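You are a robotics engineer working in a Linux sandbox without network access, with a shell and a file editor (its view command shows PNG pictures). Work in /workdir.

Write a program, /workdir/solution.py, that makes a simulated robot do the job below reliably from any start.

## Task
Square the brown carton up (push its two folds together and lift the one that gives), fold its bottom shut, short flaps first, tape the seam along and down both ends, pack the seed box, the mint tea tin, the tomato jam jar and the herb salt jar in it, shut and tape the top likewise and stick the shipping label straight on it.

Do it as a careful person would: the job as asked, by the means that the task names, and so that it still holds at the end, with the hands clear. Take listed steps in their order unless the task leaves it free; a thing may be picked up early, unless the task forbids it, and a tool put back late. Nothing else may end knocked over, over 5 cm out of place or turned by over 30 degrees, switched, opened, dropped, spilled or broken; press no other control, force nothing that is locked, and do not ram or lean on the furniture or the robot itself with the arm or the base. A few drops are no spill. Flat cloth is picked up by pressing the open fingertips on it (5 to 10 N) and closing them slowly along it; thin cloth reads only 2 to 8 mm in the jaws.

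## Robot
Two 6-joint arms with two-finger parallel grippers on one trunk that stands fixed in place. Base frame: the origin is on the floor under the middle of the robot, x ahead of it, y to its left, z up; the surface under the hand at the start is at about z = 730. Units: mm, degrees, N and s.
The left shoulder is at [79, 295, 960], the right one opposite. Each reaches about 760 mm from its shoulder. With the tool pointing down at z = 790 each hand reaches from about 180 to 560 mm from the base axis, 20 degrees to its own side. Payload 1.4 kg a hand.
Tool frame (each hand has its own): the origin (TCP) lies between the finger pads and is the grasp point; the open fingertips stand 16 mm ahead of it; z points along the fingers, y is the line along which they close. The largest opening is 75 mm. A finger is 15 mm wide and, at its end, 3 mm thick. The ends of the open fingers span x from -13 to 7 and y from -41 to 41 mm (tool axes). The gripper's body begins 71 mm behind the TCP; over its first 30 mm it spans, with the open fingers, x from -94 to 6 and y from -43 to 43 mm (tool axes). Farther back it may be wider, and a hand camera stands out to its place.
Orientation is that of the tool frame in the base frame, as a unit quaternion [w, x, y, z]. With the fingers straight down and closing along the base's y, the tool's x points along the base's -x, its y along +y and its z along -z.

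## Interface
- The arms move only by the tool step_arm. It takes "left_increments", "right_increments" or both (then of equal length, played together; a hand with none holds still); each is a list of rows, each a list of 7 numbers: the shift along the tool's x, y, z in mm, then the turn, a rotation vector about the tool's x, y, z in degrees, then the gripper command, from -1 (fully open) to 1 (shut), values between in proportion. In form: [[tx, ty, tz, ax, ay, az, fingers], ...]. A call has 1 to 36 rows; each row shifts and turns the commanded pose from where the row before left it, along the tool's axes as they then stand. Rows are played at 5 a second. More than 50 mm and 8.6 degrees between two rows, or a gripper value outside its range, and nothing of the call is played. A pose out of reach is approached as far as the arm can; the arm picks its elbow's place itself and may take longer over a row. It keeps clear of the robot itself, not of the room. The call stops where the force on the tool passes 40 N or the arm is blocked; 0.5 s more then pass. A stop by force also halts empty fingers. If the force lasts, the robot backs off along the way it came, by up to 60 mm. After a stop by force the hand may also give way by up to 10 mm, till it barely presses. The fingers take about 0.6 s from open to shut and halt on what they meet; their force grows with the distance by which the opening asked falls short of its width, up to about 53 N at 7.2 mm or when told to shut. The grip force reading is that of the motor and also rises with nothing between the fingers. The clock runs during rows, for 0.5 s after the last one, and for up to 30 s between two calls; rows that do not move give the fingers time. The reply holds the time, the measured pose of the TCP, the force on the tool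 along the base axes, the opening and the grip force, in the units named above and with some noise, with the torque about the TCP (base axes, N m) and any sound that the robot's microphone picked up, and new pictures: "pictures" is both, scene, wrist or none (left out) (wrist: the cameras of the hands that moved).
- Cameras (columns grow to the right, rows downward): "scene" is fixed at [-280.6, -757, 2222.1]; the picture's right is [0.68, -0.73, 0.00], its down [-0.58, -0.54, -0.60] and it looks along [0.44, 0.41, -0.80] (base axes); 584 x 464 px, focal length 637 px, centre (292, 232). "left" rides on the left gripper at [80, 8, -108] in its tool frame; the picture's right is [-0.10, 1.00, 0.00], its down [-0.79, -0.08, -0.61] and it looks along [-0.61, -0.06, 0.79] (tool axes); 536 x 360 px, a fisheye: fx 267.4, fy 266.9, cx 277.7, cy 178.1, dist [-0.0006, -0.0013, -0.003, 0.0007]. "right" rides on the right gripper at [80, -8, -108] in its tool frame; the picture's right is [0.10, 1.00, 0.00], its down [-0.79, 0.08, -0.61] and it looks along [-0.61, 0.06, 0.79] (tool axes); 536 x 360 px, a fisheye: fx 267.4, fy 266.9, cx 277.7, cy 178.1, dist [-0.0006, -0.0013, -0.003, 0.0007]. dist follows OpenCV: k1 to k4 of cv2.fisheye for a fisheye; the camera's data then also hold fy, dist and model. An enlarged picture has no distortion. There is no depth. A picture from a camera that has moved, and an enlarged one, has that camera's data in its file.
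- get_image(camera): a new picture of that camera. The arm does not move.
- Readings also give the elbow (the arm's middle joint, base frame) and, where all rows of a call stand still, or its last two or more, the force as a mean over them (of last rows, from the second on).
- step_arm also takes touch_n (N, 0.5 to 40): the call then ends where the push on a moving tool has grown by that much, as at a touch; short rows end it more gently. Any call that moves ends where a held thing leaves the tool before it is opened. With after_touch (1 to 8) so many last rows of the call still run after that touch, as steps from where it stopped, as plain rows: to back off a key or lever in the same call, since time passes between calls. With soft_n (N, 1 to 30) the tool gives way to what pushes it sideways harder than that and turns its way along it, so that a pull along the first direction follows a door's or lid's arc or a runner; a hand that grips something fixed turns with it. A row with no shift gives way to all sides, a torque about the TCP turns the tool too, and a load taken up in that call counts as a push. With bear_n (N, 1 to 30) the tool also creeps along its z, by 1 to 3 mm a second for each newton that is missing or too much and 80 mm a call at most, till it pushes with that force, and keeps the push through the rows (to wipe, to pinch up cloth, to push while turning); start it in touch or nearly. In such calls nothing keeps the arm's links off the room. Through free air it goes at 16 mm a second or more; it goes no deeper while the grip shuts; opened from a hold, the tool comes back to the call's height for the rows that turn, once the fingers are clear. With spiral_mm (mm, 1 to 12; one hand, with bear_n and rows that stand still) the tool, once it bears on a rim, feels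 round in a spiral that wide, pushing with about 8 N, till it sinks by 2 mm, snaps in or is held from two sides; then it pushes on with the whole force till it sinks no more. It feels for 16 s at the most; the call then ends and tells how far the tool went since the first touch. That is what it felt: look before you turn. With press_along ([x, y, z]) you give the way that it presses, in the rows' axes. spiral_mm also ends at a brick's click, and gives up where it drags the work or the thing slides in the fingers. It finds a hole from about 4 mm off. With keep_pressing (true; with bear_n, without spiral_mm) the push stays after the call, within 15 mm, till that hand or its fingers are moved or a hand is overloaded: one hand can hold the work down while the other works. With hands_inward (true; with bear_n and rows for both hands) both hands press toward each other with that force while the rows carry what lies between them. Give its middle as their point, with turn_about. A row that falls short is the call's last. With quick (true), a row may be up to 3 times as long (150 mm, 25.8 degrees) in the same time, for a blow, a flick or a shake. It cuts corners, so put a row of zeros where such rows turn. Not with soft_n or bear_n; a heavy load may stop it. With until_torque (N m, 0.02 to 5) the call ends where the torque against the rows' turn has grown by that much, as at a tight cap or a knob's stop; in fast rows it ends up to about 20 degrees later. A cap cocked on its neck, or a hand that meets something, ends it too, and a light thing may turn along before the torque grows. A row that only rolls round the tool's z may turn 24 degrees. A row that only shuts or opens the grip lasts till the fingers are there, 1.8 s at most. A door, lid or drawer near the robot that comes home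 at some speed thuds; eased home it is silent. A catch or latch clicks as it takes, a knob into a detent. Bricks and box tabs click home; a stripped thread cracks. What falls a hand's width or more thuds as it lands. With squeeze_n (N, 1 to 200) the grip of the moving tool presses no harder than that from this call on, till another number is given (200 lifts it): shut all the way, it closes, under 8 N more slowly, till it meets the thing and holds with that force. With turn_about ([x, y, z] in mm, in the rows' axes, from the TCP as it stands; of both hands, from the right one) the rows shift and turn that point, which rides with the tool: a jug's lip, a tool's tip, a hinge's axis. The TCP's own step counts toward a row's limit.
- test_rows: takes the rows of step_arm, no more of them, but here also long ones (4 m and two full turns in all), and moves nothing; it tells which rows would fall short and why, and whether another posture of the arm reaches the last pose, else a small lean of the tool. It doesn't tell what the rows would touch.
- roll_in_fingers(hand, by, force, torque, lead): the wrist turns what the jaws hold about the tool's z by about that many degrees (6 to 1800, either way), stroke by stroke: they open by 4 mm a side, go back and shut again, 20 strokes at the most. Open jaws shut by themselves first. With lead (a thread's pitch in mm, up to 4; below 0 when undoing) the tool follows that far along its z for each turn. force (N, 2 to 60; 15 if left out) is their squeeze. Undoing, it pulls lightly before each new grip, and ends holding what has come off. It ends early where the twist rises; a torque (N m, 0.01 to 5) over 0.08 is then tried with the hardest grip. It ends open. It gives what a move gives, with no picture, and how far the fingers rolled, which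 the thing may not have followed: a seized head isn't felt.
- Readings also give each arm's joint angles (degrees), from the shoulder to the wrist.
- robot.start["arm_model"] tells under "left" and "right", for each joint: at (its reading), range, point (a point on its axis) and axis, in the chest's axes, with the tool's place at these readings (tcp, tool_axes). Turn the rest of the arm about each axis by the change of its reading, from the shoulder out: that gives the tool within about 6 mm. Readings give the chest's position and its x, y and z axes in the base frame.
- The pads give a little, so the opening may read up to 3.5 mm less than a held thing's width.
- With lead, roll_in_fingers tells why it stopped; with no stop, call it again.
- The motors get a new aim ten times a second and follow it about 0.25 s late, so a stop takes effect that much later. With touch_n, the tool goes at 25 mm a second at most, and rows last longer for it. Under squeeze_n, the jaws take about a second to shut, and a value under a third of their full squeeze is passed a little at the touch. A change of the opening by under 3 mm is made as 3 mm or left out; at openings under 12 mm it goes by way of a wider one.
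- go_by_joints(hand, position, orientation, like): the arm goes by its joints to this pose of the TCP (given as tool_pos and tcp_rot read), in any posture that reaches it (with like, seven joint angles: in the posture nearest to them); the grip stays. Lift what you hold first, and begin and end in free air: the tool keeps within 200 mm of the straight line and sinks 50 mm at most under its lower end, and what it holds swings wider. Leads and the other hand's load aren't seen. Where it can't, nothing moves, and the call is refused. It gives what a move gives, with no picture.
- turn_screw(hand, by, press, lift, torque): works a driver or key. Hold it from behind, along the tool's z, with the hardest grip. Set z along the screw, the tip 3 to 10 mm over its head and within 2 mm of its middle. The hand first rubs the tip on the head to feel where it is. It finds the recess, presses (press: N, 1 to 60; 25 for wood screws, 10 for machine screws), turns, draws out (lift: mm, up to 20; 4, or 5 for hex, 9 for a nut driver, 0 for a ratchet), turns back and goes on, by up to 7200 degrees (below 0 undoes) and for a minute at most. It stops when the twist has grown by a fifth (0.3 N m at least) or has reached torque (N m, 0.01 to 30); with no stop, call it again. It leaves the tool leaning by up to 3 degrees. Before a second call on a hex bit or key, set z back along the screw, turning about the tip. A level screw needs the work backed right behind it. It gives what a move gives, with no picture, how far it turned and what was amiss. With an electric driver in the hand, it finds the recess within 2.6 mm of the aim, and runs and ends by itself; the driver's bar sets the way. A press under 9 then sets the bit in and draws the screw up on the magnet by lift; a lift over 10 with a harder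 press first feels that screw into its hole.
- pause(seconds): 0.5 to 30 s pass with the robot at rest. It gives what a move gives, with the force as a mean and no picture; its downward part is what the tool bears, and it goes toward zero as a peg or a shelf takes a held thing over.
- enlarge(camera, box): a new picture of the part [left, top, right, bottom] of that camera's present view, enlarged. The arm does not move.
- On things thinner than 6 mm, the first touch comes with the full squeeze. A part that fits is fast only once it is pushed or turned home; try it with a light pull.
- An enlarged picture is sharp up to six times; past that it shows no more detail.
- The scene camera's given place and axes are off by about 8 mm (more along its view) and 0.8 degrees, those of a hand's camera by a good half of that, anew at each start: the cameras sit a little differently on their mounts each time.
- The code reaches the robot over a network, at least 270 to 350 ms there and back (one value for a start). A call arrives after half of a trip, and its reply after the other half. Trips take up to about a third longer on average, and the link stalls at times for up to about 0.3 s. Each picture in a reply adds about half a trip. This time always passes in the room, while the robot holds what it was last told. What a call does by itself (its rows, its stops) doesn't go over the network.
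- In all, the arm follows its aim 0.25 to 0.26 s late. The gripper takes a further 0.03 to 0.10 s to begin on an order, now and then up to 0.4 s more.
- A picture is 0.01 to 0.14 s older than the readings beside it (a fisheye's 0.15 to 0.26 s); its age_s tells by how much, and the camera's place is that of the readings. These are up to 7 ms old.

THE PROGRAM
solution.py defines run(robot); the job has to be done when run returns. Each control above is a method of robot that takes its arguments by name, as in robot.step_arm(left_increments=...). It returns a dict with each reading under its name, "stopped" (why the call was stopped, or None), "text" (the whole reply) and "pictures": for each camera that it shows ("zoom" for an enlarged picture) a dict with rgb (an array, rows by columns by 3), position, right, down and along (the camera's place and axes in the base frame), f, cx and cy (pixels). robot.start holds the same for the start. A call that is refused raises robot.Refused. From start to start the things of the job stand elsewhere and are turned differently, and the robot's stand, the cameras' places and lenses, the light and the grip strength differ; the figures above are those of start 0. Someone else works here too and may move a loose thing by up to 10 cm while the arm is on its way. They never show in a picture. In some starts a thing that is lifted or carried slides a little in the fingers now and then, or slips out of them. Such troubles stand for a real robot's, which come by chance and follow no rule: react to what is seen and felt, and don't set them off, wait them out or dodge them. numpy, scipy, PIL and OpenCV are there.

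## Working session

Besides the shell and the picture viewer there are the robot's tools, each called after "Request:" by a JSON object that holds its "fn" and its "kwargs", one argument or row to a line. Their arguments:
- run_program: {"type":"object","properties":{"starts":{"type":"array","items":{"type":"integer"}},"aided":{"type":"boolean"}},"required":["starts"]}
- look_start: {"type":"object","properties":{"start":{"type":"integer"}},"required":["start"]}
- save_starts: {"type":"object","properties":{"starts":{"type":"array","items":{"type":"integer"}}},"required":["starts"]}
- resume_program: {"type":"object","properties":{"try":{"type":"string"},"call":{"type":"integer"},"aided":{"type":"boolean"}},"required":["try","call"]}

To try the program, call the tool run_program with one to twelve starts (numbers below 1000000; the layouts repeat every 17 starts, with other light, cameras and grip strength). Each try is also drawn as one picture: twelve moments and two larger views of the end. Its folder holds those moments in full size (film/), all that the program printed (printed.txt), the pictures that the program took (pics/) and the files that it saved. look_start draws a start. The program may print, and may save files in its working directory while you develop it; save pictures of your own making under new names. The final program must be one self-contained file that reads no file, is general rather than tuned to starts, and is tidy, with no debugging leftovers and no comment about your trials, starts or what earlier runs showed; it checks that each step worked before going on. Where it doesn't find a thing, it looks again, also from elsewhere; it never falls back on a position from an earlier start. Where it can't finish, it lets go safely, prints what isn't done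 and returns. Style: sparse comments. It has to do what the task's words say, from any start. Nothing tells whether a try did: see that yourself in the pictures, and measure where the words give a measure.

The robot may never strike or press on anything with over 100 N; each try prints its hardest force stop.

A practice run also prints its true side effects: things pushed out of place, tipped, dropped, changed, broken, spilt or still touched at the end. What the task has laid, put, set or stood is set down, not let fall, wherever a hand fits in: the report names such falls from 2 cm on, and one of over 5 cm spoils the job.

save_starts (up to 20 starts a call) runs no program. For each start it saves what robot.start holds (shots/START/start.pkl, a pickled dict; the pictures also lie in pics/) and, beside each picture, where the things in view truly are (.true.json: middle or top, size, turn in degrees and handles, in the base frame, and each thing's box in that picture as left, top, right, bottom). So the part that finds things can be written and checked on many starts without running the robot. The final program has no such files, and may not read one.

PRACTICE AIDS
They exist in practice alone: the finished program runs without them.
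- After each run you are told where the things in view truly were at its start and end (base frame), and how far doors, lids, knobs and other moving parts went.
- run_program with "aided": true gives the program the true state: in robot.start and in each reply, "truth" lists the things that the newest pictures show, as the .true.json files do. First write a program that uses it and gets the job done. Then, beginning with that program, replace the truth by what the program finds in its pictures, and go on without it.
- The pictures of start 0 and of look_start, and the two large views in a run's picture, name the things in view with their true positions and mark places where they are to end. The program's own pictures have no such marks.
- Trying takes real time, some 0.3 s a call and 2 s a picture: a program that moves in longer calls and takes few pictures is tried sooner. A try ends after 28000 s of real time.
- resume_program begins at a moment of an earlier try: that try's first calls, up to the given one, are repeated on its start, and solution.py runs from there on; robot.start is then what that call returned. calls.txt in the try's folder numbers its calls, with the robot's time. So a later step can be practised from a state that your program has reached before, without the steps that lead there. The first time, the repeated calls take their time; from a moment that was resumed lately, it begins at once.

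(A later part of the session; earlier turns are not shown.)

```bash
cd /workdir; cat src/i_carton.py src/k_job.py
```

```text
# ---------------------------------------------------------------- the carton

class Building(Handling):
    def both(self, aim, steps, **options):
        self.move(**{h: [aim(h, *step) for step in steps] for h in SIDE}, **options)

    def approach(self, aims, opening=0):
        self.park('left')
        for h in ('right', 'left'):
            self.travel(h, aims[h], opening)

    def attempt(self, action, *arguments):
        """After a mishap in the action, open the empty hands and draw them back and up."""
        try:
            return action(*arguments)
        except Trouble as trouble:
            print(f'Mishap: {trouble}')
        if self.width('right') < 10:
            self.right.release()
        low = [h for h in SIDE if self.tip(h)[2] < TABLE + (self.top or ON_FLAPS) + 110]
        wide = {h: [arm.opening if arm.opening > 23 else min(self.width(h) + 22, 75)] for h, arm in self.arms.items() if not len(arm.carried)}
        self.move(hold=3, openings=wide, **{h: self.arms[h].now() for h in low})
        for h in low:
            with suppress(Trouble):
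                self.move(mm=15, **{h: [self.arms[h].now() @ pose(-20 * Z), shifted(self.arms[h].now() @ pose(-45 * Z), 50 * Z)]})

    def drag_flat(self, goal):
        """Drag the flat carton with both fingertips pressed on it."""
        C, D = frame(*self.box[:3]), frame(*goal)
        way = {h: self.option(SLIDING[h], [C, blend(C, D, 0.5), D]) for h in SIDE}
        ahead = {h: unit((tip_on_flat(D, h, way[h]).T - tip_on_flat(C, h, way[h]).T)[:2, 3]) for h in SIDE}
        aim = lambda h, t, force, drag, up: tip_on_flat(blend(C, D, t), h, way[h], force, drag * ahead[h], up)
        self.approach({h: aim(h, 0, 0, 0, 70) for h in SIDE})
        self.both(aim, [(0, 0, 0, 15)])
        self.both(aim, [(0, 0, 0, 0), (0, 9, 0, 0)], mm=6, hold=2)
        self.both(aim, [(t, 9, 4, 0) for t in (0, 0.25, 0.5, 0.75, 1)], mm=7, hold=2)
        self.both(aim, [(1, 0, 0, 0), (1, 0, 0, 60)], mm=10)

    def slide_flat(self):
        for _ in range(4):
            goal = self.place_for(SQUARING, LYING, self.box, self.obstacles('carton'))
            if distance(goal, self.box) < 8:
                return
            self.attempt(self.drag_flat, goal)
            self.locate_moved(goal)

    def open_up(self, push):
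        """Push the folds together, lift the left one till the carton gives, and bend it over till it stays square."""
        C = frame(*self.box[:3])
        left, right = (lambda *a, h=h: tip_at_fold(C, h, *a) for h in SIDE)
        folds = lambda h, *k: tips_at_folds(C, *k)[h == 'right']
        self.approach({'left': left(124, 75, 8), 'right': right(-283, 75, 8)})
        self.move(left=left(124, 8, 8), right=right(-283, 8, 8), hold=2)
        self.move(left=[left(124, 0, 8), left(124, 0, 8, (0, -6))], right=[right(-283, 0, 8), right(-283, 0, 8, (0, -12))], mm=5, hold=2)
        self.move(left=left(104, 0, 8, (-4, -4)), mm=5, hold=2)
        self.move(left=left(106, 0, 12, (-12, 0)), right=right(-283, 0, 8, (7, -12)), mm=5, hold=2)
        self.move(left=[left(106, 20, 18, (-10, 0.5)), left(104, 45, 33, (-10, 0))], mm=5, deg=3, hold=1)
        span = lambda: np.linalg.norm(self.tip('left') - self.tip('right'))
        flat = span()
        for force in range(32, 57, 4):
            self.move(left=left(104, 45, 33, (-force, -0.11 * force)), right=right(-283, 0, 8, (0.7 * force, -12)), mm=6, hold=3)
            if self.force('left') @ C[:3, 1] > push or span() < flat - 24:
                break
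        self.both(folds, OPENING[:-1], mm=6, deg=3, hold=2)
        if span() < 368:
            self.both(folds, OPENING[-1:] + OVERFOLD, mm=8, deg=3)
            self.rest(12)
            self.both(folds, UNFOLD, mm=8, deg=3)
            self.move(left=left(150, 120, 36), right=right(-230, 200, 10))
        else:
            self.both(folds, OPENING[2::-1], mm=8, deg=3)
            self.move(left=[left(106, 4, 15), left(126, 4, 15), left(126, 75, 15)], right=[right(-283, 2, 8), right(-290, 4, 8), right(-290, 75, 8)], mm=10)

    def square_up(self):
        for push in (29, 32, 32, 34, 34):
            self.slide_flat()
            self.attempt(self.open_up, push)
            if self.locate_lying(planar(frame(*self.box[:3]) @ SQUARED), 90, 2, hands=['right'])[3] > 70:
                return
        raise Trouble('the carton does not stay square')

    def raise_tube(self, place):
        """Lift the tube by its upper bottom flap and stand it on its top flaps."""
        start, end = frame(*self.box[:3]), frame(*place)
        whole = lambda _, slant: TAKING_UP.aims(start, slant) + [raising_grip(start, end, *k, slant) for k in RAISING[4:] + LOWERING]
        slant = self.option(TAKING_UP._replace(aims=whole), None)
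        grip = lambda *k, back=0: raising_grip(start, end, *k, slant, back)
        self.park('right')
        self.travel('left', raising_entry(start, slant, 75), 75)
        self.jaws('left', 75, hold=0, squeeze_n=200)
        self.move(left=raising_entry(start, slant), mm=15, hold=2)
        self.move(left=grip(*RAISING[0]), mm=7, hold=3, openings={'left': (60, 45, 30, 15, 0)})
        self.check_pinch('left')
        self.move(left=[grip(*k) for k in RAISING[1:-1]], mm=18, hold=1)
        self.move(left=grip(*RAISING[-1]), mm=8, hold=2)
        self.jaws('left', 24)
        self.move(left=[grip(*k) for k in LOWERING], mm=10, hold=1)
        self.jaws('left', 45)
        self.move(left=grip(90, 1, 80, 20, back=65), mm=15)

    def stand_up(self):
        for _ in range(4):
            if self.box[3] < 65:
                self.square_up()
            place = self.place_for(STANDING_UP, ON_FLAPS, self.box, self.obstacles('carton'), np.inf)
            self.attempt(self.raise_tube, place)
            self.locate((ON_FLAPS, np.r_[place, 88, OPEN]), (LYING, self.box), (LYING, np.r_[self.box[:3], 2]), hands=['left'])
            if self.top == ON_FLAPS:
                return
        raise Trouble('the carton does not stand')

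    def check_pinch(self, *hands):
        if min(map(self.width, hands)) < 1.2:
            raise Trouble('the fingers missed the flap')

    def true_up(self, most):
        """Pull the standing tube square by its long flaps."""
        C, square = self.crease_frame(), self.box[3]
        tilt = {h: self.option(TRUING[h], C) for h in SIDE}
        pinch = lambda h, angle, up=0: truing_pinch(C, h, angle, tilt[h], up, -2)
        self.approach({h: pinch(h, square, 45) for h in SIDE}, 44)
        self.both(pinch, [(square,)], mm=15, hold=1)
        self.play({h: [arm.cmd] * 5 for h, arm in self.arms.items()}, {h: (20, 0) for h in SIDE}, squeeze_n=200)
        self.check_pinch(*SIDE)
        self.both(pinch, [(a,) for a in np.linspace(square, most if square < 90 else 88, 4)], mm=5, hold=5)
        self.both(pinch, [(92,)], mm=5, hold=1)
        self.both(pinch, [(92,)] * 3 + [(92, 45)], mm=15, openings={h: [40] for h in SIDE})

    def spread_flaps(self):
        """Bend the long flaps a little outwards, so that they leave room for the hand and for the short flaps."""
        C = self.crease_frame()
        tilt = {h: self.option(SPREADING[h], C) for h in SIDE}
        aim = lambda h, *k: spread(C, h, tilt[h], *k)
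        self.approach({h: aim(h, 52, 50) for h in SIDE})
        self.both(aim, [(52,)], mm=15)
        self.both(aim, [(76,), (91, 0, 3)], mm=6, hold=4)
        self.both(aim, [(62,), (62, 50)], mm=12)

    def fold_short(self):
        C, most = self.crease_frame(), 115 if self.top == ON_FLAPS else 105
        turn = {h: self.option(SHORT_FLAPS[h], C) for h in SIDE}
        push = lambda h, angle, force: short_push(C, h, angle, turn[h], force)
        self.approach({h: shifted(push(h, -20, 0).T, 35 * Z) for h in SIDE}, 40)
        self.both(push, [(-18, 0)], mm=15, hold=1)
        self.both(push, [(0, 0), (15, 2), (30, 3), (45, 3), (60, 3), (75, 3), (90, 3), (most, 3)], mm=10, hold=2)
        self.both(push, [(80, 0), (50, 0), (25, 0)], mm=12)
        self.rise(*SIDE, by=40)

    def fold_long(self):
        """The left hand folds the back flap, then the front flap; the right hand holds down what lies beneath."""
        C = self.crease_frame()
        tilt, azimuth = {s: self.option(PINCHING[s], C) for s in PINCHING}, self.option(IRONING, C)
        back, front = (lambda angle, *k, s=s: long_pinch(C, s, angle, tilt[s], *k) for s in (1, -1))
        press = lambda *k: back_press(C, azimuth, *k)
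        front_rest, back_rest = np.clip(self.box[[4, 6]], (0, -4), 33)
        self.park('left')
        if back_rest < 25:
            self.travel('right', iron(C, 110), 0)
            self.travel('left', back(back_rest, 55), 44)
            self.move(left=back(back_rest), right=iron(C, 55), mm=15, hold=1)
            self.jaws('left', 20, 0, squeeze_n=200)
            self.check_pinch('left')
            self.move(left=back(0), right=iron(C, -8), mm=10, hold=2)
            self.move(left=[back(a) for a in (10, 20, 30, 45)], mm=8, deg=5, hold=1)
            self.move(right=[iron(C, 40), iron(C, 85)], mm=15)
            self.move(left=[back(a) for a in (55, 65, 78)], right=[iron(C, 85), press(70), press(50)], mm=15, deg=5, hold=1)
            self.move(right=press(14, 3), mm=8, hold=2)
            self.jaws('left', 14)
            self.move(left=back(78, 50), mm=15)
            self.move(right=press(CARD + 3, 9), left=[back(78, 58, 15), back(40, 60, 10), front(front_rest, 60)], openings={'left': [44]}, deg=7.5)
        else:
            self.travel('right', press(85), 0)
            self.move(right=[press(45), press(14, 3), press(CARD + 3, 9)], mm=8)
            self.travel('left', front(front_rest, 60), 44)
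        self.move(left=front(front_rest), mm=15, hold=2)
        self.jaws('left', 20, 0, squeeze_n=200)
        self.check_pinch('left')
        self.move(left=[front(a) for a in (10, 20, 30, 40) if a > front_rest], mm=8, deg=4, hold=2)
        self.move(right=[press(20), press(90)], mm=12)
        self.move(left=[front(a) for a in (52, 65, 80)], mm=8, deg=5, hold=4)
        self.move(left=front(49), deg=5, hold=3, openings={'left': (0, 0, 0, 0, 0, 22)})
        self.move(left=front(49, 55), mm=15)

    def fold_shut(self):
        pulls = [104, 112, 120, 128] if self.top == ON_FLAPS else []
        for _ in range(10):
            square, front, left, back, right = self.box[3:]
            if min(front, back) > 33:
                return
            if min(left, right) > 40 and square > 83:
                self.settle(FOLDING, leeway=3)
                self.attempt(self.fold_long)
                self.locate_standing(self.box, TENT, HALF, BEGUN, hands=['right'])
            elif pulls and not 87.5 < square < 95:
                self.settle(STANDING_UP, leeway=2)
                self.attempt(self.true_up, pulls.pop(0))
                self.locate_standing(self.box, OPEN, BEGUN, hands=['right'])
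            else:
                self.settle(FOLDING, leeway=2)
                self.attempt(self.fold_short)
                self.locate_standing(self.box, BEGUN, OPEN, hands=['left'])
        raise Trouble('the flaps do not stay folded')

    def hold_sides(self, C, x, z, turns):
        aim = lambda h, *k: side_grip(C, h, x, z, turns[h], *k)
        self.approach({h: aim(h, 32) for h in SIDE})
        self.both(aim, [(0,)], mm=10, hold=1)
        self.both(aim, [(0, 11)], mm=10, hold=2)

    def carry(self, goal):
        """Move the standing carton between two fingertips."""
        C, D = self.crease_frame(), frame(*goal, TABLE + self.top)
        first, last = ({h: self.option(CARRYING[h], F) for h in SIDE} for F in (C, D))
        lift = 0 if self.packed else 10
        aim = lambda h, t, up, *k: side_grip(blend(C, D, t), h, 0, up - 34, first[h] + t * (last[h] - first[h]), *k)
        self.hold_sides(C, 0, -34, first)
        self.both(aim, [(t, lift, 0, 11) for t in (0, 0.33, 0.67, 1)] + [(1, 0, 0, 11)], mm=10, deg=5, hold=2)
        self.both(aim, [(1, 0, 0), (1, 5, 32)], mm=10)

    def settle(self, task, leeway=0):
        """Bring the standing carton to a place that suits the task."""
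        for _ in range(3):
            goal = self.place_for(task, self.top, self.box, self.obstacles('carton', *['gun'] * (task is TAPING)), ENOUGH - leeway)
            if distance(goal, self.box) < 8:
                return
            self.attempt(self.carry, goal)
            self.locate_moved(goal)

    def swing_round(self):
        """Quarter turns: lifted off centre between two fingertips, the carton swings round by its weight."""
        first = int(self.top == ON_WALL)
        C = frame(*self.box[:3], TABLE + ON_FLAPS) @ pose(-6.5 * first * X)
        turns = {h: self.option(TURNING[h], C) for h in SIDE}
        aim = lambda h, x, z, *k: side_grip(C, h, x, z, turns[h], *k)
        self.hold_sides(C, *PIVOTS[first][0], turns)
        for path, then in list(zip(PIVOTS, ([(*PIVOTS[1][0], 20), (*PIVOTS[1][0], 0)], [(0, -20, 45)])))[first:]:
            self.both(aim, [(*path[0], 0, 11)], mm=10, hold=2)
            self.both(aim, [(*p, 0, 11) for p in path[1:-1]], mm=10, hold=3)
            self.both(aim, [(*path[-1], 0, 11)], mm=10, hold=2)
            self.both(aim, [(*path[-1], 0), (*path[-1], 22)] + then, mm=10, hold=1)

    def turn_over(self):
        for _ in range(4):
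            if self.top == ON_FLAPS:
                self.settle(TURNING_OVER)
            self.attempt(self.swing_round)
            place = np.r_[self.box[:3], 90]
            self.locate((ON_BOTTOM, np.r_[place, OPEN]), (ON_WALL, place), (ON_FLAPS, np.r_[place, SHUT]), hands=['right'])
            if self.top == ON_BOTTOM:
                return
        raise Trouble('the carton does not turn over')

    def fill(self):
        self.settle(OPENING_OUT, leeway=2)
        self.attempt(self.spread_flaps)
        self.locate_standing(self.box, (-4, 0, -4, 0))
        self.settle(PACKING)
        self.pack()
        for name in self.packed:
            del self.things[name]
        self.locate_standing(self.box, hands=['right'])


# ---------------------------------------------------------------- the label, and the whole job

LABEL_ARC = ((18, 55), (9, 35), (3, 15), (0, 2))


def label_pin(F, up, azimuth, force=0):
    return touch(F, (42, 0, up), pointing(azimuth, 20), vec(7, 0, 16), (0, 0, -force))


class Job(Taping):
    def __init__(self, robot):
        super().__init__(robot)
        self.packed = set()

    def get_ready(self):
        self.survey()
        self.box, self.gun_home = np.r_[self.known['carton'].place, 2], self.known['gun'].place
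        self.clear_room()

    def take_label(self, tilt, shy):
        """Pinch the label's free end, staying short by shy mm, and lift it; True if it has left the feeder."""
        for _ in range(3):
            old = self.known['label']
            self.travel('left', label_pinch(frame(*old.place, TABLE + 75), tilt, -60, 60), 30, hold=2)
            views = [self.view('left')]
            found = fit(at(LABEL), old.place, views, (15, 15, 12), (18, 8, 3), 6, 'dark')
            if found.quality > 0.5 and found.points > 20 and distance(found.values, old.place) < 25:
                break
            self.seek('label', self.look('left', around(old.place, 140, 35) + 75 * Z, 2))
        F = frame(*found.values, TABLE + 75)
        self.move(left=label_pinch(F, tilt, -35, 10), hold=1)
        self.move(left=label_pinch(F, tilt, -shy, 5 + 0.8 * shy), mm=8, hold=2)
        self.jaws('left', 20, 12, 0, squeeze_n=200)
        self.move(left=label_pinch(F, tilt, -shy, 40), mm=5)
        self.move(left=label_pinch(F, tilt, 0, 125), mm=10, hold=1)
        bed = apply(F, grid((10, 25, 40), (-20, 0, 20), [0]))
        return not np.nan_to_num(share(self.glance(bed, ()), 'dark', bed), nan=1).mean() < 0.15

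    def lay_label(self, P, tilt):
        azimuth = self.option(Reach('right', lambda _, a: [label_pin(P, 50, a), label_pin(P, 0, a, 8)], (120, 90, 150, 60)), None)
        self.move(left=label_pinch(P, tilt, 18, 100), hold=3)
        self.move(left=[label_pinch(P, tilt, *k) for k in LABEL_ARC], mm=4, hold=2)
        self.travel('right', label_pin(P, 50, azimuth), 0)
        self.move(right=[label_pin(P, 0, azimuth), label_pin(P, 0, azimuth, 10)], mm=8, hold=1)
        self.move(left=label_pinch(P, tilt, 0, 7), hold=3, openings={'left': [10]})
        self.move(left=label_pinch(P, tilt, -25, 8), mm=4, hold=1)
        self.move(left=label_pinch(P, tilt, -45, 40), mm=8)
        self.move(right=label_pin(P, 70, azimuth), mm=12)
        self.park('right')
        self.move(left=label_press(P, -48, 25), openings={'left': [50]})
        for x in (-48, -20, 10, 45):
            self.move(left=[label_press(P, x, 12), label_press(P, x, 0), label_press(P, x, 0, 8), label_press(P, x, 0), label_press(P, x, 12)], mm=6)
        self.rise('left')

    def stick_label(self):
        F = frame(*self.known['label'].place, TABLE + 75)
        taking = Reach('left', lambda F, tilt: [label_pinch(F, tilt, -35, 5), label_pinch(F, tilt)], opening=30)
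        self.settle(LABELLING._replace(free=self.filled_by(taking, F, 63)), leeway=1)
        self.park('right')
        side, tilt = self.option(SEATING, self.crease_frame())
        shy = 2
        for _ in range(4):
            taken = self.attempt(self.take_label, tilt, shy)
            if taken:
                break
            shy += 4 if taken is None else -3
        else:
            raise Trouble('the label does not come off its feeder')
        P = label_seat(self.crease_frame(), side)
        self.attempt(self.lay_label, P, tilt)
        self.park(*SIDE, clear_of=corners_of(self.things['carton']))
        face = lambda v: placed(LABEL, frame(*v, P[2, 3] - 75))
        views = self.glance(corners_of(face(planar(P)))) + self.look('left', corners_of(face(planar(P))))
        found = fit(face, planar(P), views, (15, 15, 12), (18, 8, 3), 6, 'card tape')
        if found.quality < 0.4 or abs(wrap(found.values[2] - planar(P)[2])) > 10:
            raise Trouble('the label does not lie straight')

    def let_go(self):
        for action in (self.return_gun, partial(self.park, 'left'), partial(self.park, 'right')):
            with suppress(Trouble):
                self.attempt(action)

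    def steps(self):
        return [
            ('find the things and make room', self.get_ready),
            ('square the carton up', self.square_up),
            ('stand it bottom up', self.stand_up),
            ('fold the bottom shut', self.fold_shut),
            ('tape the bottom', self.tape),
            ('turn the carton upright', self.turn_over),
            ('pack the items', self.fill),
            ('fold the top shut', self.fold_shut),
            ('tape the top', self.tape),
            ('put the tape gun back', partial(self.with_gun, self.gun_back_home)),
            ('stick the label on', self.stick_label),
        ]


def run(robot):
    job = Job(robot)
    steps = job.steps()
    try:
        while steps:
            steps[0][1]()
            del steps[0]
    except Exception as trouble:
        print(f'Stopped: {trouble}. Not done: {", ".join(what for what, _ in steps)}.')
    job.let_go()
```

```bash
cd /workdir; cat src/e_look.py
```

```text
# ---------------------------------------------------------------- looking

# A thing's shape as it rests, its place (x, y, yaw) and how sure that is.
Seen = namedtuple('Seen', 'parts place score')
NOTHING = Seen(None, None, 0)


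def around(place, radius, step=12):
    offsets = np.arange(-radius, radius + 1, step)
    return grid(place[0] + offsets, place[1] + offsets)


def facing(views, parts):
    return [v for v in views if v.sees(corners_of(parts)).any()]


def in_sight(view, points, parts):
    sees = view.sees(points) > 0.9
    for part in parts:
        sees &= (part.distance(points) < 0) | ~part.blocks(view.T[:3, 3], points)
    return sees


def examine(parts, place, views, slack=(20, 20, 25)):
    """Fit a loose thing near the place."""
    views = facing(views, at(parts)(place))
    if not views:
        return NOTHING
    found = fit(at(parts), place, views, slack, (18, 8, 4), 6)
    colours = filled(parts, views, vec(*found.values[:2], TABLE)[None], found.values[2])[0]
    return Seen(parts, found.values, np.sqrt(found.quality * colours) * min(found.points / 25, 1))


def find_label(views, spots):
    best = NOTHING
    top = [block((-20, 55), (-36, 36), (74, 75), 'white')] + [block(*sides, (74, 75), 'dark') for sides in (((-20, 80), (42, 54)), ((-20, 80), (-54, -42)), ((62, 80), (-50, 50)))]
    for place in likely_places(top, views, spots, range(-90, 91, 15), 5, 15):
        found = fit(at(LABEL), place, facing(views, at(LABEL)(place)) or views, (15, 15, 12), (18, 8, 3), 6, 'dark')
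        best = max(best, Seen(LABEL + FEEDER, found.values, found.quality * min(found.points / 40, 1)), key=lambda s: s.score)
    return best


class Looking(Motion):
    def __init__(self, robot):
        super().__init__(robot)
        self.dice, self.known, self.blank = np.random.default_rng(0), {}, {}
        self.correction, self.edge = pose(), 130
        pictures = robot.start['pictures']
        for h, arm in self.arms.items():
            arm.mount = arm.camera = inv(arm.read) @ View(pictures[h]).T
            self.blank[h] = View(pictures[h], arm, arm.balls_now())
        self.scene = View(pictures['scene'])

    def view(self, camera, picture=None):
        picture = picture or self.robot.get_image(camera=camera)['pictures'][camera]
        return View(picture, self.arms.get(camera), np.vstack([arm.balls_now() for arm in self.arms.values()]), self.correction if camera == 'scene' else pose())

    def overview(self, points):
        """The scene camera's view of the points, enlarged."""
        size = vec(*self.scene.rgb.shape[1::-1])
        pixels = self.scene.project(points).clip(0, size)
        half = size * np.clip((np.ptp(pixels, axis=0) / size).max() / 2 + 0.05, 0.12, 0.5)
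        middle = ((pixels.min(0) + pixels.max(0)) / 2).clip(half, size - half)
        if half[0] > 0.42 * size[0]:
            return self.view('scene')
        return self.view('scene', self.robot.enlarge(camera='scene', box=np.r_[middle - half, middle + half].astype(int).tolist())['pictures']['zoom'])

    def glance(self, points, hands=SIDE):
        """Pictures of the points from where the cameras are now."""
        views = [self.overview(points)]
        for h in hands:
            blank = self.blank[h]
            blank.T = self.arms[h].now() @ self.arms[h].camera
            if blank.sees(points).mean() > 0.2:
                views.append(self.view(h))
        return views

    def park(self, *hands, clear_of=None):
        """Take the hands back, if possible out of the scene camera's sight of the given points."""
        for h in hands:
            arm = self.arms[h]
            here = arm.solve(arm.cmd)[0]

            def cost(q):
                if clear_of is None:
                    return abs(q[0] + 12) if abs(here - q).max() > 3 else -1
                balls, rays = arm.balls(q), unit(clear_of - self.scene.T[:3, 3])
                miss = np.linalg.norm(np.cross(balls[:, None, :3] - self.scene.T[:3, 3], rays), axis=2) - balls[:, 3:]
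                return (miss.min(0) < 15).mean() + abs(q[0] + 12) / 700

            q = min((vec(turn, -12, 100, 75, 90, 0) for turn in (-12, -35, -60, -85, -110)), key=cost)
            if abs(here - q).max() > 3:
                self.travel(h, arm.true(q), hold=2 * (clear_of is not None))

    def viewpoints(self, hand, points, distance):
        """Free postures from which the hand's camera sees some of the points, and which it sees."""
        arm, blank, middle = self.arms[hand], self.blank[hand], points.mean(0)
        parts, other = self.obstacles(), self.arms[OTHER[hand]].balls_now()
        bearing = np.degrees(np.arctan2(*(middle - arm.base[:3, 3])[1::-1]))
        found = []
        for _ in range(1500):
            turn, tilt, roll, u, v, away = self.dice.uniform((-75, -15, -115, -0.5, -0.5, distance[0]), (75, 65, 115, 0.5, 0.1, distance[1]))
            T = pose(R=pointing(bearing + turn, tilt, roll))
            ray = (T @ arm.mount)[:3, :3] @ unit((u, v, 1))
            T = shifted(T, middle - ray * away - (T @ arm.mount)[:3, 3])
            q, margin = arm.joints_for(T)
            if ray[2] < -0.5 and margin > 6 and self.room(hand, q, parts, other) > 35:
                blank.T = T @ arm.mount
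                found.append((q, in_sight(blank, points, parts)))
                if len(found) == 120:
                    break
        return found

    def look(self, hand, points, count=1, distance=(240, 380), variety=0.15):
        """Pictures of the points from several sides."""
        arm, options = self.arms[hand], self.viewpoints(hand, points, distance)
        here, chosen, wanted = arm.solve(arm.cmd)[0], [], np.ones(len(points))

        def worth(option):
            q, sees = option
            new = min([np.linalg.norm(q - c) for c in chosen], default=0)
            return (sees * wanted).sum() / wanted.sum() + variety * new / 100 - 0.1 * np.linalg.norm(q - here) / 100 * (not chosen)

        for _ in range(min(count, len(options))):
            q, sees = max(options, key=worth)
            options = [o for o in options if o[0] is not q]
            chosen.append(q)
            wanted *= np.where(sees, 0.6, 1)
        views = []
        while chosen:
            here = chosen.pop(int(np.argmin([abs(q - here).max() for q in chosen])))
            self.travel(hand, arm.true(here), hold=2)
            views.append(self.view(hand))
        return views

    def note(self, name, seen):
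        self.known[name], self.things[name] = seen, at(seen.parts)(seen.place)
        return frame(*seen.place)

    def vacant(self, spots, name, room=10):
        """Those of the spots that lie on the table and are not taken by another thing."""
        free = spots[:, 0] > self.edge
        for part in self.obstacles(name, 'beyond'):
            free &= part.distance(spots + 8 * Z) > room
        return spots[free]

    def search(self, name, views, spots, fallen=False):
        spots = self.vacant(spots, name)
        if name == 'label':
            return find_label(views, spots)
        upright = GUN if name == 'gun' else ITEMS[name]
        shapes = [(upright, {'gun': range(0, 360, 15), SEED: range(0, 180, 20), TIN: range(0, 90, 22)}.get(name, [0]))]
        shapes += [(resting(upright, R), range(0, 360, 18)) for R in FALLEN[name] if fallen]
        found = [examine(parts, place, views) for parts, yaws in shapes for place in likely_places(parts, views, spots, yaws, 4)]
        return max(found, key=lambda seen: seen.score, default=NOTHING)

    def whole_table(self):
        return grid(np.arange(self.edge + 15, self.edge + 480, 14), np.arange(-760, 480, 14))

    def seek(self, name, views=(), fallen=False):
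        """Find a thing anywhere on the table, with more pictures if need be."""
        views, strips = list(views), [('left', 330), ('left', 60), ('right', -200), ('right', -520)]
        expected = self.known[name].place[1] if name in self.known else -520 if name == 'gun' else 200
        strips = sorted(strips, key=lambda s: abs(s[1] - expected))
        best = self.search(name, views, self.whole_table(), fallen) if views else NOTHING
        for hand, y in strips:
            if best.score > 0.42:
                break
            self.park(OTHER[hand])
            views += self.look(hand, grid(self.edge + np.arange(40, 440, 60), y + np.arange(-150, 151, 60)), 2, (280, 420))
            best = self.search(name, views, self.whole_table(), fallen)
        if best.score < 0.3:
            raise Trouble(f'the {name} is nowhere to be seen')
        return self.note(name, best)

    def survey(self):
        """Find the flat carton, calibrate the arms and the scene camera on it and find what stands around it."""
        first = [self.view(c, p) for c, p in self.robot.start['pictures'].items()]
        spots = grid(range(200, 620, 15), range(-360, 100, 15))
        for _ in range(3):
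            guess = likely_places(FLAT, first, spots, range(-48, 49, 8))[0]
            self.things = {'all': [block((130, 1200), (-900, 900), (TABLE, 825)), block((guess[0] + 230, 1200), (-900, 200), (TABLE, 1100))]}
            rim = apply(frame(*guess), [p for p in grid(np.linspace(-130, 130, 5), np.linspace(-275, 115, 7), [15]) if max(abs(p[0]) / 130, abs(p[1] + 80) / 195) == 1])
            views = []
            for hand, ys, count in (('right', -np.arange(300, 560, 50), 1), ('left', np.arange(130, 500, 50), 2)):
                self.park(OTHER[hand], clear_of=rim)
                views += self.look(hand, rim, 6, (250, 400), 0.5)
                views += self.look(hand, grid(guess[0] + np.arange(-150, 220, 50), guess[1] + ys), count, (280, 420))
            self.park('left', clear_of=rim)
            first = [self.view('scene')]
            flat = calibrate([self.left, self.right], views, at(FLAT), likely_places(FLAT, views, spots, range(-48, 49, 8))[0])
            if flat.quality > 0.55:
                return self.take_stock(flat.values, views, first[0])
        raise Trouble('the flat carton is nowhere to be seen')

    def take_stock(self, place, views, scene):
        self.things = {}
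        C = self.note('carton', Seen(FLAT, place, 1))
        xs = np.arange(100, 450, 5)
        strip = grid(xs, range(-500, 300, 20))
        bare = np.where(np.min([p.distance(strip) for p in self.things['carton']], 0) > 25, share(views, 'plain', strip), np.nan)
        bare = np.ma.masked_invalid(bare.reshape(len(xs), -1)).mean(1).filled(0.45)
        self.edge = max(xs[np.cumsum(0.45 - bare).argmax()] + 3, 130)
        self.things['beyond'] = beyond(self.edge)
        spots = grid(self.edge + np.arange(48, 340, 16), np.arange(-100, 400, 16))
        ring = 48 * np.array([(cos(a), sin(a), 0) for a in range(0, 360, 45)])
        self.ground = spots[(np.nan_to_num(share(views, 'plain', spots[:, None] + ring)).min(1) > 0.45) | (spots[:, 1] < 220)]
        for name in ('gun', 'label', *ITEMS):
            self.seek(name, views)
        parts = [p for name in ('carton', 'gun', *ITEMS) for p in self.things[name]]
        moved = lambda v: C @ pose(v[:3], spin(v[3:])) @ inv(C)
        error = fit(lambda v: placed(parts, moved(v)), np.zeros(6), [scene], (15, 15, 12, 0.8, 0.8, 2), (45, 20, 10, 5), 6)
        self.correction = inv(moved(error.values))
        self.scene.T = self.correction @ self.scene.T
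        return error
```

```bash
cd /workdir; python3 dev/sheet2.py 069 34 37 43 45 46 49; ls runs 2>/dev/null | tail -5; ls | head -50
```

```text
069_start45
069_start46
069_start47
069_start49
069_start50
dev
pics
runs
shots
solution.py
src
start0
```

View /tmp/v.png

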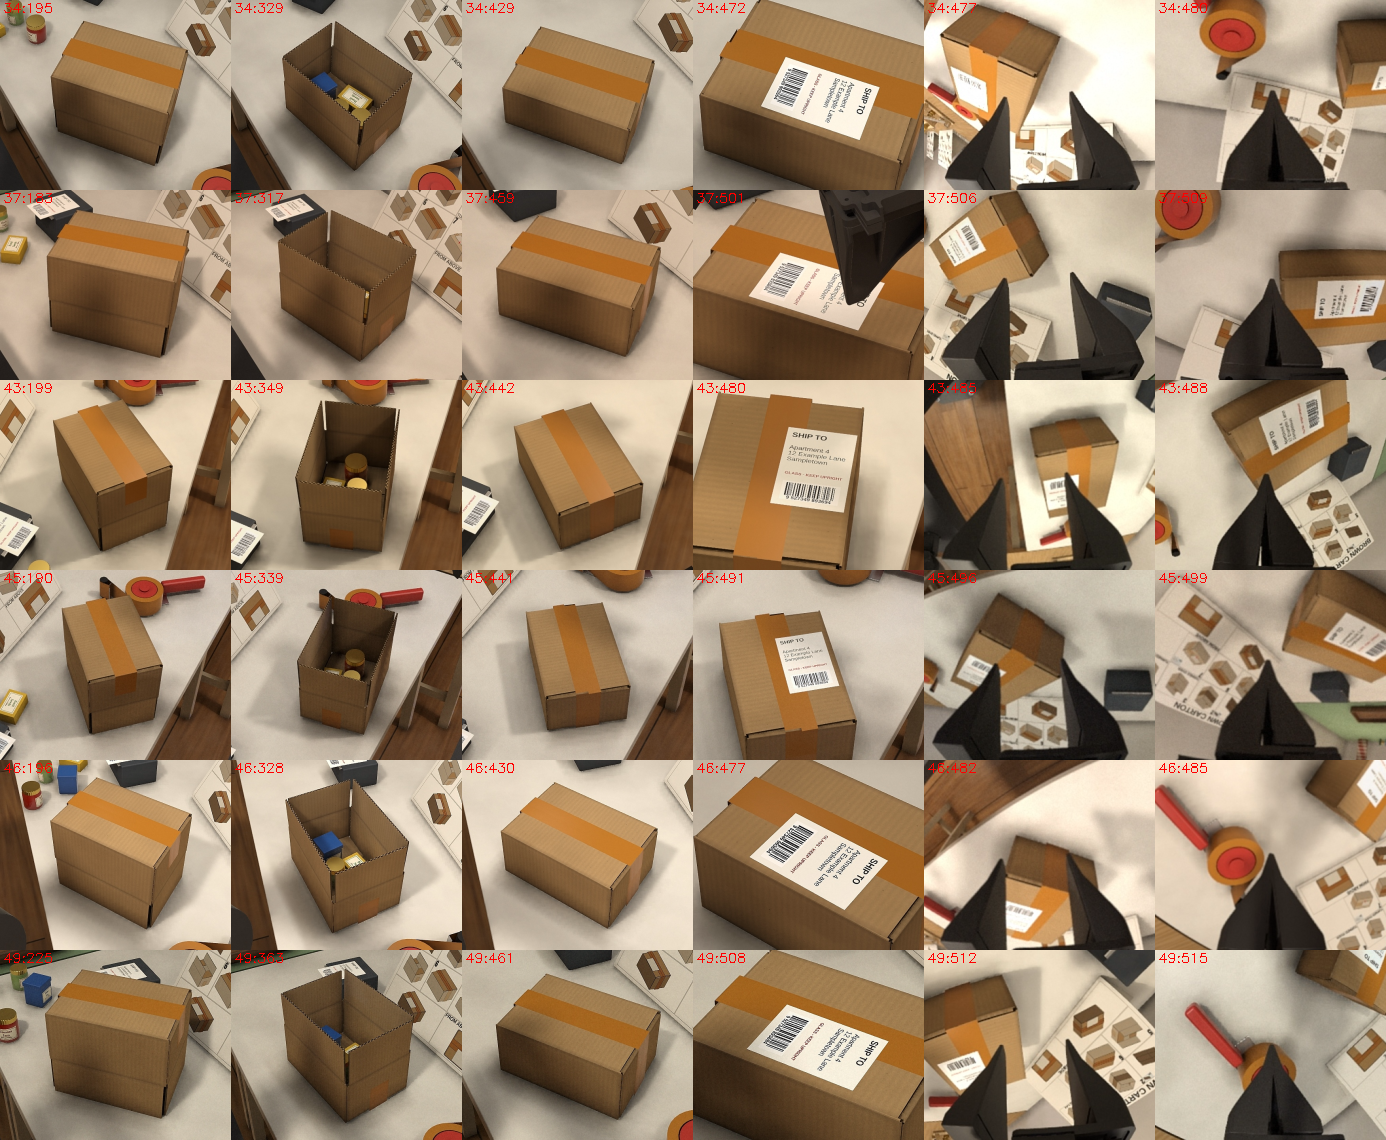

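```bash
cd /workdir; cat dev/rep.py; head -c 5000 runs/069_start42/dbg.txt | cut -c1-170; ls runs/069_start42/pics | head -60 | tr '\n' ' '
```

```text
# offline access to a run: job(run, step) restores a snapshot; at(j, L, n) takes call n
__name__='x'
exec(open('/workdir/dev/off.py').read()); exec(open('/workdir/dev/wrap.py').read())
def job(run,step):
    r=R_(); r.start=pickle.load(open(f'/workdir/runs/{run}/start.pkl','rb')); j=Job(r); L=load_log(run)
    restore(j,[s for s in pickle.load(open(f'/workdir/runs/{run}/snaps.pkl','rb')) if s[0]==step][0][3]); return j,L
def goto(j,L,n):
    for name,k,rep in L[:n]:
        if name=='step_arm':
            j.take(rep)
            for h in SIDE:
                if h+'_increments' in k: j.arms[h].opening=(1-k[h+'_increments'][-1][6])*37.5
def views_at(j,L,*ns):
    V=[]
    for n in ns:
        goto(j,L,n); (c,p),=L[n-1][2]['pictures'].items(); V.append(j.view('scene' if c=='zoom' else c,p))
    return V
===== 0 find the things and make room call 0
  1 t4 travel:452<park:910<survey:1003<get_ready:2118 L(293,351,1031) f(1,0,1) w75 
  2 t7 travel:452<look:949<survey:1004<get_ready:2118 R(339,-218,934) f(2,0,0) w75 
  4 t12 travel:452<look:949<survey:1004<get_ready:2118 R(305,-199,912) f(-0,-1,0) w75 
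  6 t16 travel:452<look:949<survey:1004<get_ready:2118 R(250,-287,875) f(1,1,0) w75 
  8 t21 travel:452<look:949<survey:1004<get_ready:2118 R(350,-230,960) f(1,1,1) w75 
  10 t26 travel:452<look:949<survey:1004<get_ready:2118 R(486,-395,878) f(-3,2,-1) w75 
  12 t32 travel:452<look:949<survey:1004<get_ready:2118 R(335,-111,901) f(2,1,0) w75 
  14 t37 travel:452<look:949<survey:1005<get_ready:2118 R(551,-403,909) f(-3,0,-0) w75 
  16 t42 travel:452<park:910<survey:1003<get_ready:2118 R(178,-507,1030) f(1,-1,1) w75 
  17 t48 travel:452<look:949<survey:1004<get_ready:2118 L(456,-20,899) f(-3,3,-1) w75 
  19 t51 travel:452<look:949<survey:1004<get_ready:2118 L(441,-33,889) f(2,-2,-0) w75 
  21 t54 travel:452<look:949<survey:1004<get_ready:2118 L(494,-69,927) f(-4,3,-1) w75 
  23 t61 travel:452<look:949<survey:1004<get_ready:2118 L(380,-55,876) f(-3,4,-1) w75 
  25 t64 travel:452<look:949<survey:1004<get_ready:2118 L(298,-166,896) f(2,-3,0) w75 
  27 t68 travel:452<look:949<survey:1004<get_ready:2118 L(296,-95,900) f(1,-2,-1) w75 
  29 t72 travel:452<look:949<survey:1005<get_ready:2118 L(460,37,893) f(-2,2,-0) w75 
  32 t82 travel:452<look:949<survey:1005<get_ready:2118 L(541,179,911) f(2,-1,1) w75 
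  34 t88 travel:452<park:910<survey:1006<get_ready:2118 L(291,352,1031) f(1,0,1) w75 
CAL (array([ 454. , -134.9,    0.2]), np.float64(0.9752475247524752), np.int64(1379)) [  0.4   3.8 -10.8  -0.4  -0.4   0.   -0.3  -0.9   0.6   1.6  -1.2   2.8  -5.2   1.9
NOTE carton (454,-135,0) 1.00 (-10,-0,0) None
NOTE gun (491,-545,7) 0.51 (0,0,10) None
NOTE label (587,129,0) 0.83 (0,0,10) None
NOTE seed box (491,89,64) 0.75 (0,0,10) None
NOTE herb salt jar (461,182,20) 0.67 (0,0,10) None
NOTE tomato jam jar (355,18,33) 0.65 (0,0,10) None
NOTE mint tea tin (377,213,-20) 0.71 (0,0,10) None
STOCK edge 278 Fit(values=array([-3.2,  4. , 22.9,  0.3, -0.2,  0.1]), quality=np.float64(0.7885906040268457), points=np.int64(470), doubt=array([0.9, 2.3, 3.1, 0.3, 0.5,
  36 t123 travel:452<transfer:1425<bring:1524<clear_room:1565<get_read L(500,84,814) f(-0,-0,2) w68 
NOTE seed box (490,90,64) 0.79 (0,0,10) None
  38 t126 transfer:1436<bring:1524<clear_room:1565<get_ready:2120 L(501,85,739) f(0,1,1) w68 
  39 t128 transfer:1437<bring:1524<clear_room:1565<get_ready:2120 L(502,85,740) f(-1,0,1) w46 
  40 t130 transfer:1441<bring:1524<clear_room:1565<get_ready:2120 L(502,84,816) f(-1,0,-3) w46 
  41 t134 travel:452<set_down:1458<transfer:1442<bring:1524<clear_room L(554,243,814) f(-0,0,1) w46 
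  42 t136 set_down:1460<transfer:1442<bring:1524<clear_room:1565<get_r L(555,244,759) f(-0,-0,1) w46 
  43 t139 set_down:1461<transfer:1442<bring:1524<clear_room:1565<get_r L(555,243,740) f(-3,-0,2) w46 
  44 t140 let_loose:1466<transfer:1454<bring:1524<clear_room:1565<get_ L(555,242,740) f(-1,-0,1) w57 
  45 t142 let_loose:1469<transfer:1454<bring:1524<clear_room:1565<get_ L(558,240,815) f(1,0,-2) w57 
TRANSFER True seed box left ease2.7 45 (491,89,334) (550,252,-56)
  46 t146 travel:452<transfer:1425<bring:1524<clear_room:1565<get_read L(352,18,838) f(-2,2,0) w72 
  48 t150 travel:452<look:949<find_again:1416<transfer:1426<bring:1524 L(399,106,912) f(2,-1,-0) w72 
  50 t154 travel:452<look:949<find_again:1416<transfer:1426<bring:1524 L(338,178,910) f(1,-1,1) w72 
NOTE tomato jam jar (363,-489,233) 0.56 (0,0,-10) None
TRANSFER False tomato jam jar left ease5.5 0 (355,18,315) (326,124,-33)
===== 1 square the carton up call 50
place_for (454,-135,0)
  52 t163 travel:452<park:910<approach:1611<open_up:1655<attempt:1618< L(285,347,1021) f(-1,0,-2) w72 
  53 t166 travel:452<approach:1613<open_up:1655<attempt:1618<square_up R(460,-418,805) f(-3,2,-0) w0 
  54 t171 travel:452<approach:1613<open_up:1655<attempt:1618<square_up L(456,-9,805) f(-4,2,1) w0 
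  55 t173 open_up:1656<attempt:1618<square_up:1680 L(456,-8,737) f(-0,-0,1) w0 R(459,-418,738) f(-0,0,1) w0 
  56 t175 open_up:1657<attempt:1618<square_up:1680 L(454,-8,729) f(-3,2,9) w0 R(456,-419,728) f(-2,1,11) w0 
  57 t177 open_up:1658<attempt:1618<square_up:1680 L(453,-22,730) f(-3,7,6) w0 
  58 t180 open_up:1659<attempt:1618<square_up:1680 L(454,-30,733) f(4,7,2) w0 R(457,-414,728) f(-1,-5,12) w0 
  59 t183 open_up:1660<attempt:1618<square_up:1680 L(451,-29,770) f(3,6,-1) w0 
  60 t186 open_up:1664<attempt:1618<square_up:1680 L(446,-38,775) f(-1,25,0) w0 R(456,-408,728) f(-3,-20,14) w0 
  61 t188 open_up:1664<attempt:1618<square_up:1680 L(447,-40,778) f(-2,30,3) w0 R(456,-408,728) f(-1,-23,14) w0 
  62 t195 open_up:1667<attempt:1618<square_up:1680 L(455,-38,736) f(-2,7,-1) w0 R(457,-359,839
000_left.json 000_left.png 000_right.json 000_right.png 000_scene.json 000_scene.png 004_right.json 004_right.png 006_right.json 006_right.png 009_right.json 009_right.png 012_right.json 012_right.png 014_right.json 014_right.png 018_right.json 018_right.png 020_right.json 020_right.png 025_left.json 025_left.png 027_left.json 027_left.png 030_left.json 030_left.png 033_left.json 033_left.png 035_left.json 035_left.png 038_left.json 038_left.png 040_left.json 040_left.png 044_left.json 044_left.png 047_scene.json 047_scene.png 050_left.json 050_left.png 063_left.json 063_left.png 065_left.json 065_left.png 067_left.json 067_left.png 092_zoom.json 092_zoom.png 093_left.json 093_left.png 095_right.json 095_right.png 112_zoom.json 112_zoom.png 113_left.json 113_left.png 116_left.json 116_left.png 128_zoom.json 128_zoom.png 
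```

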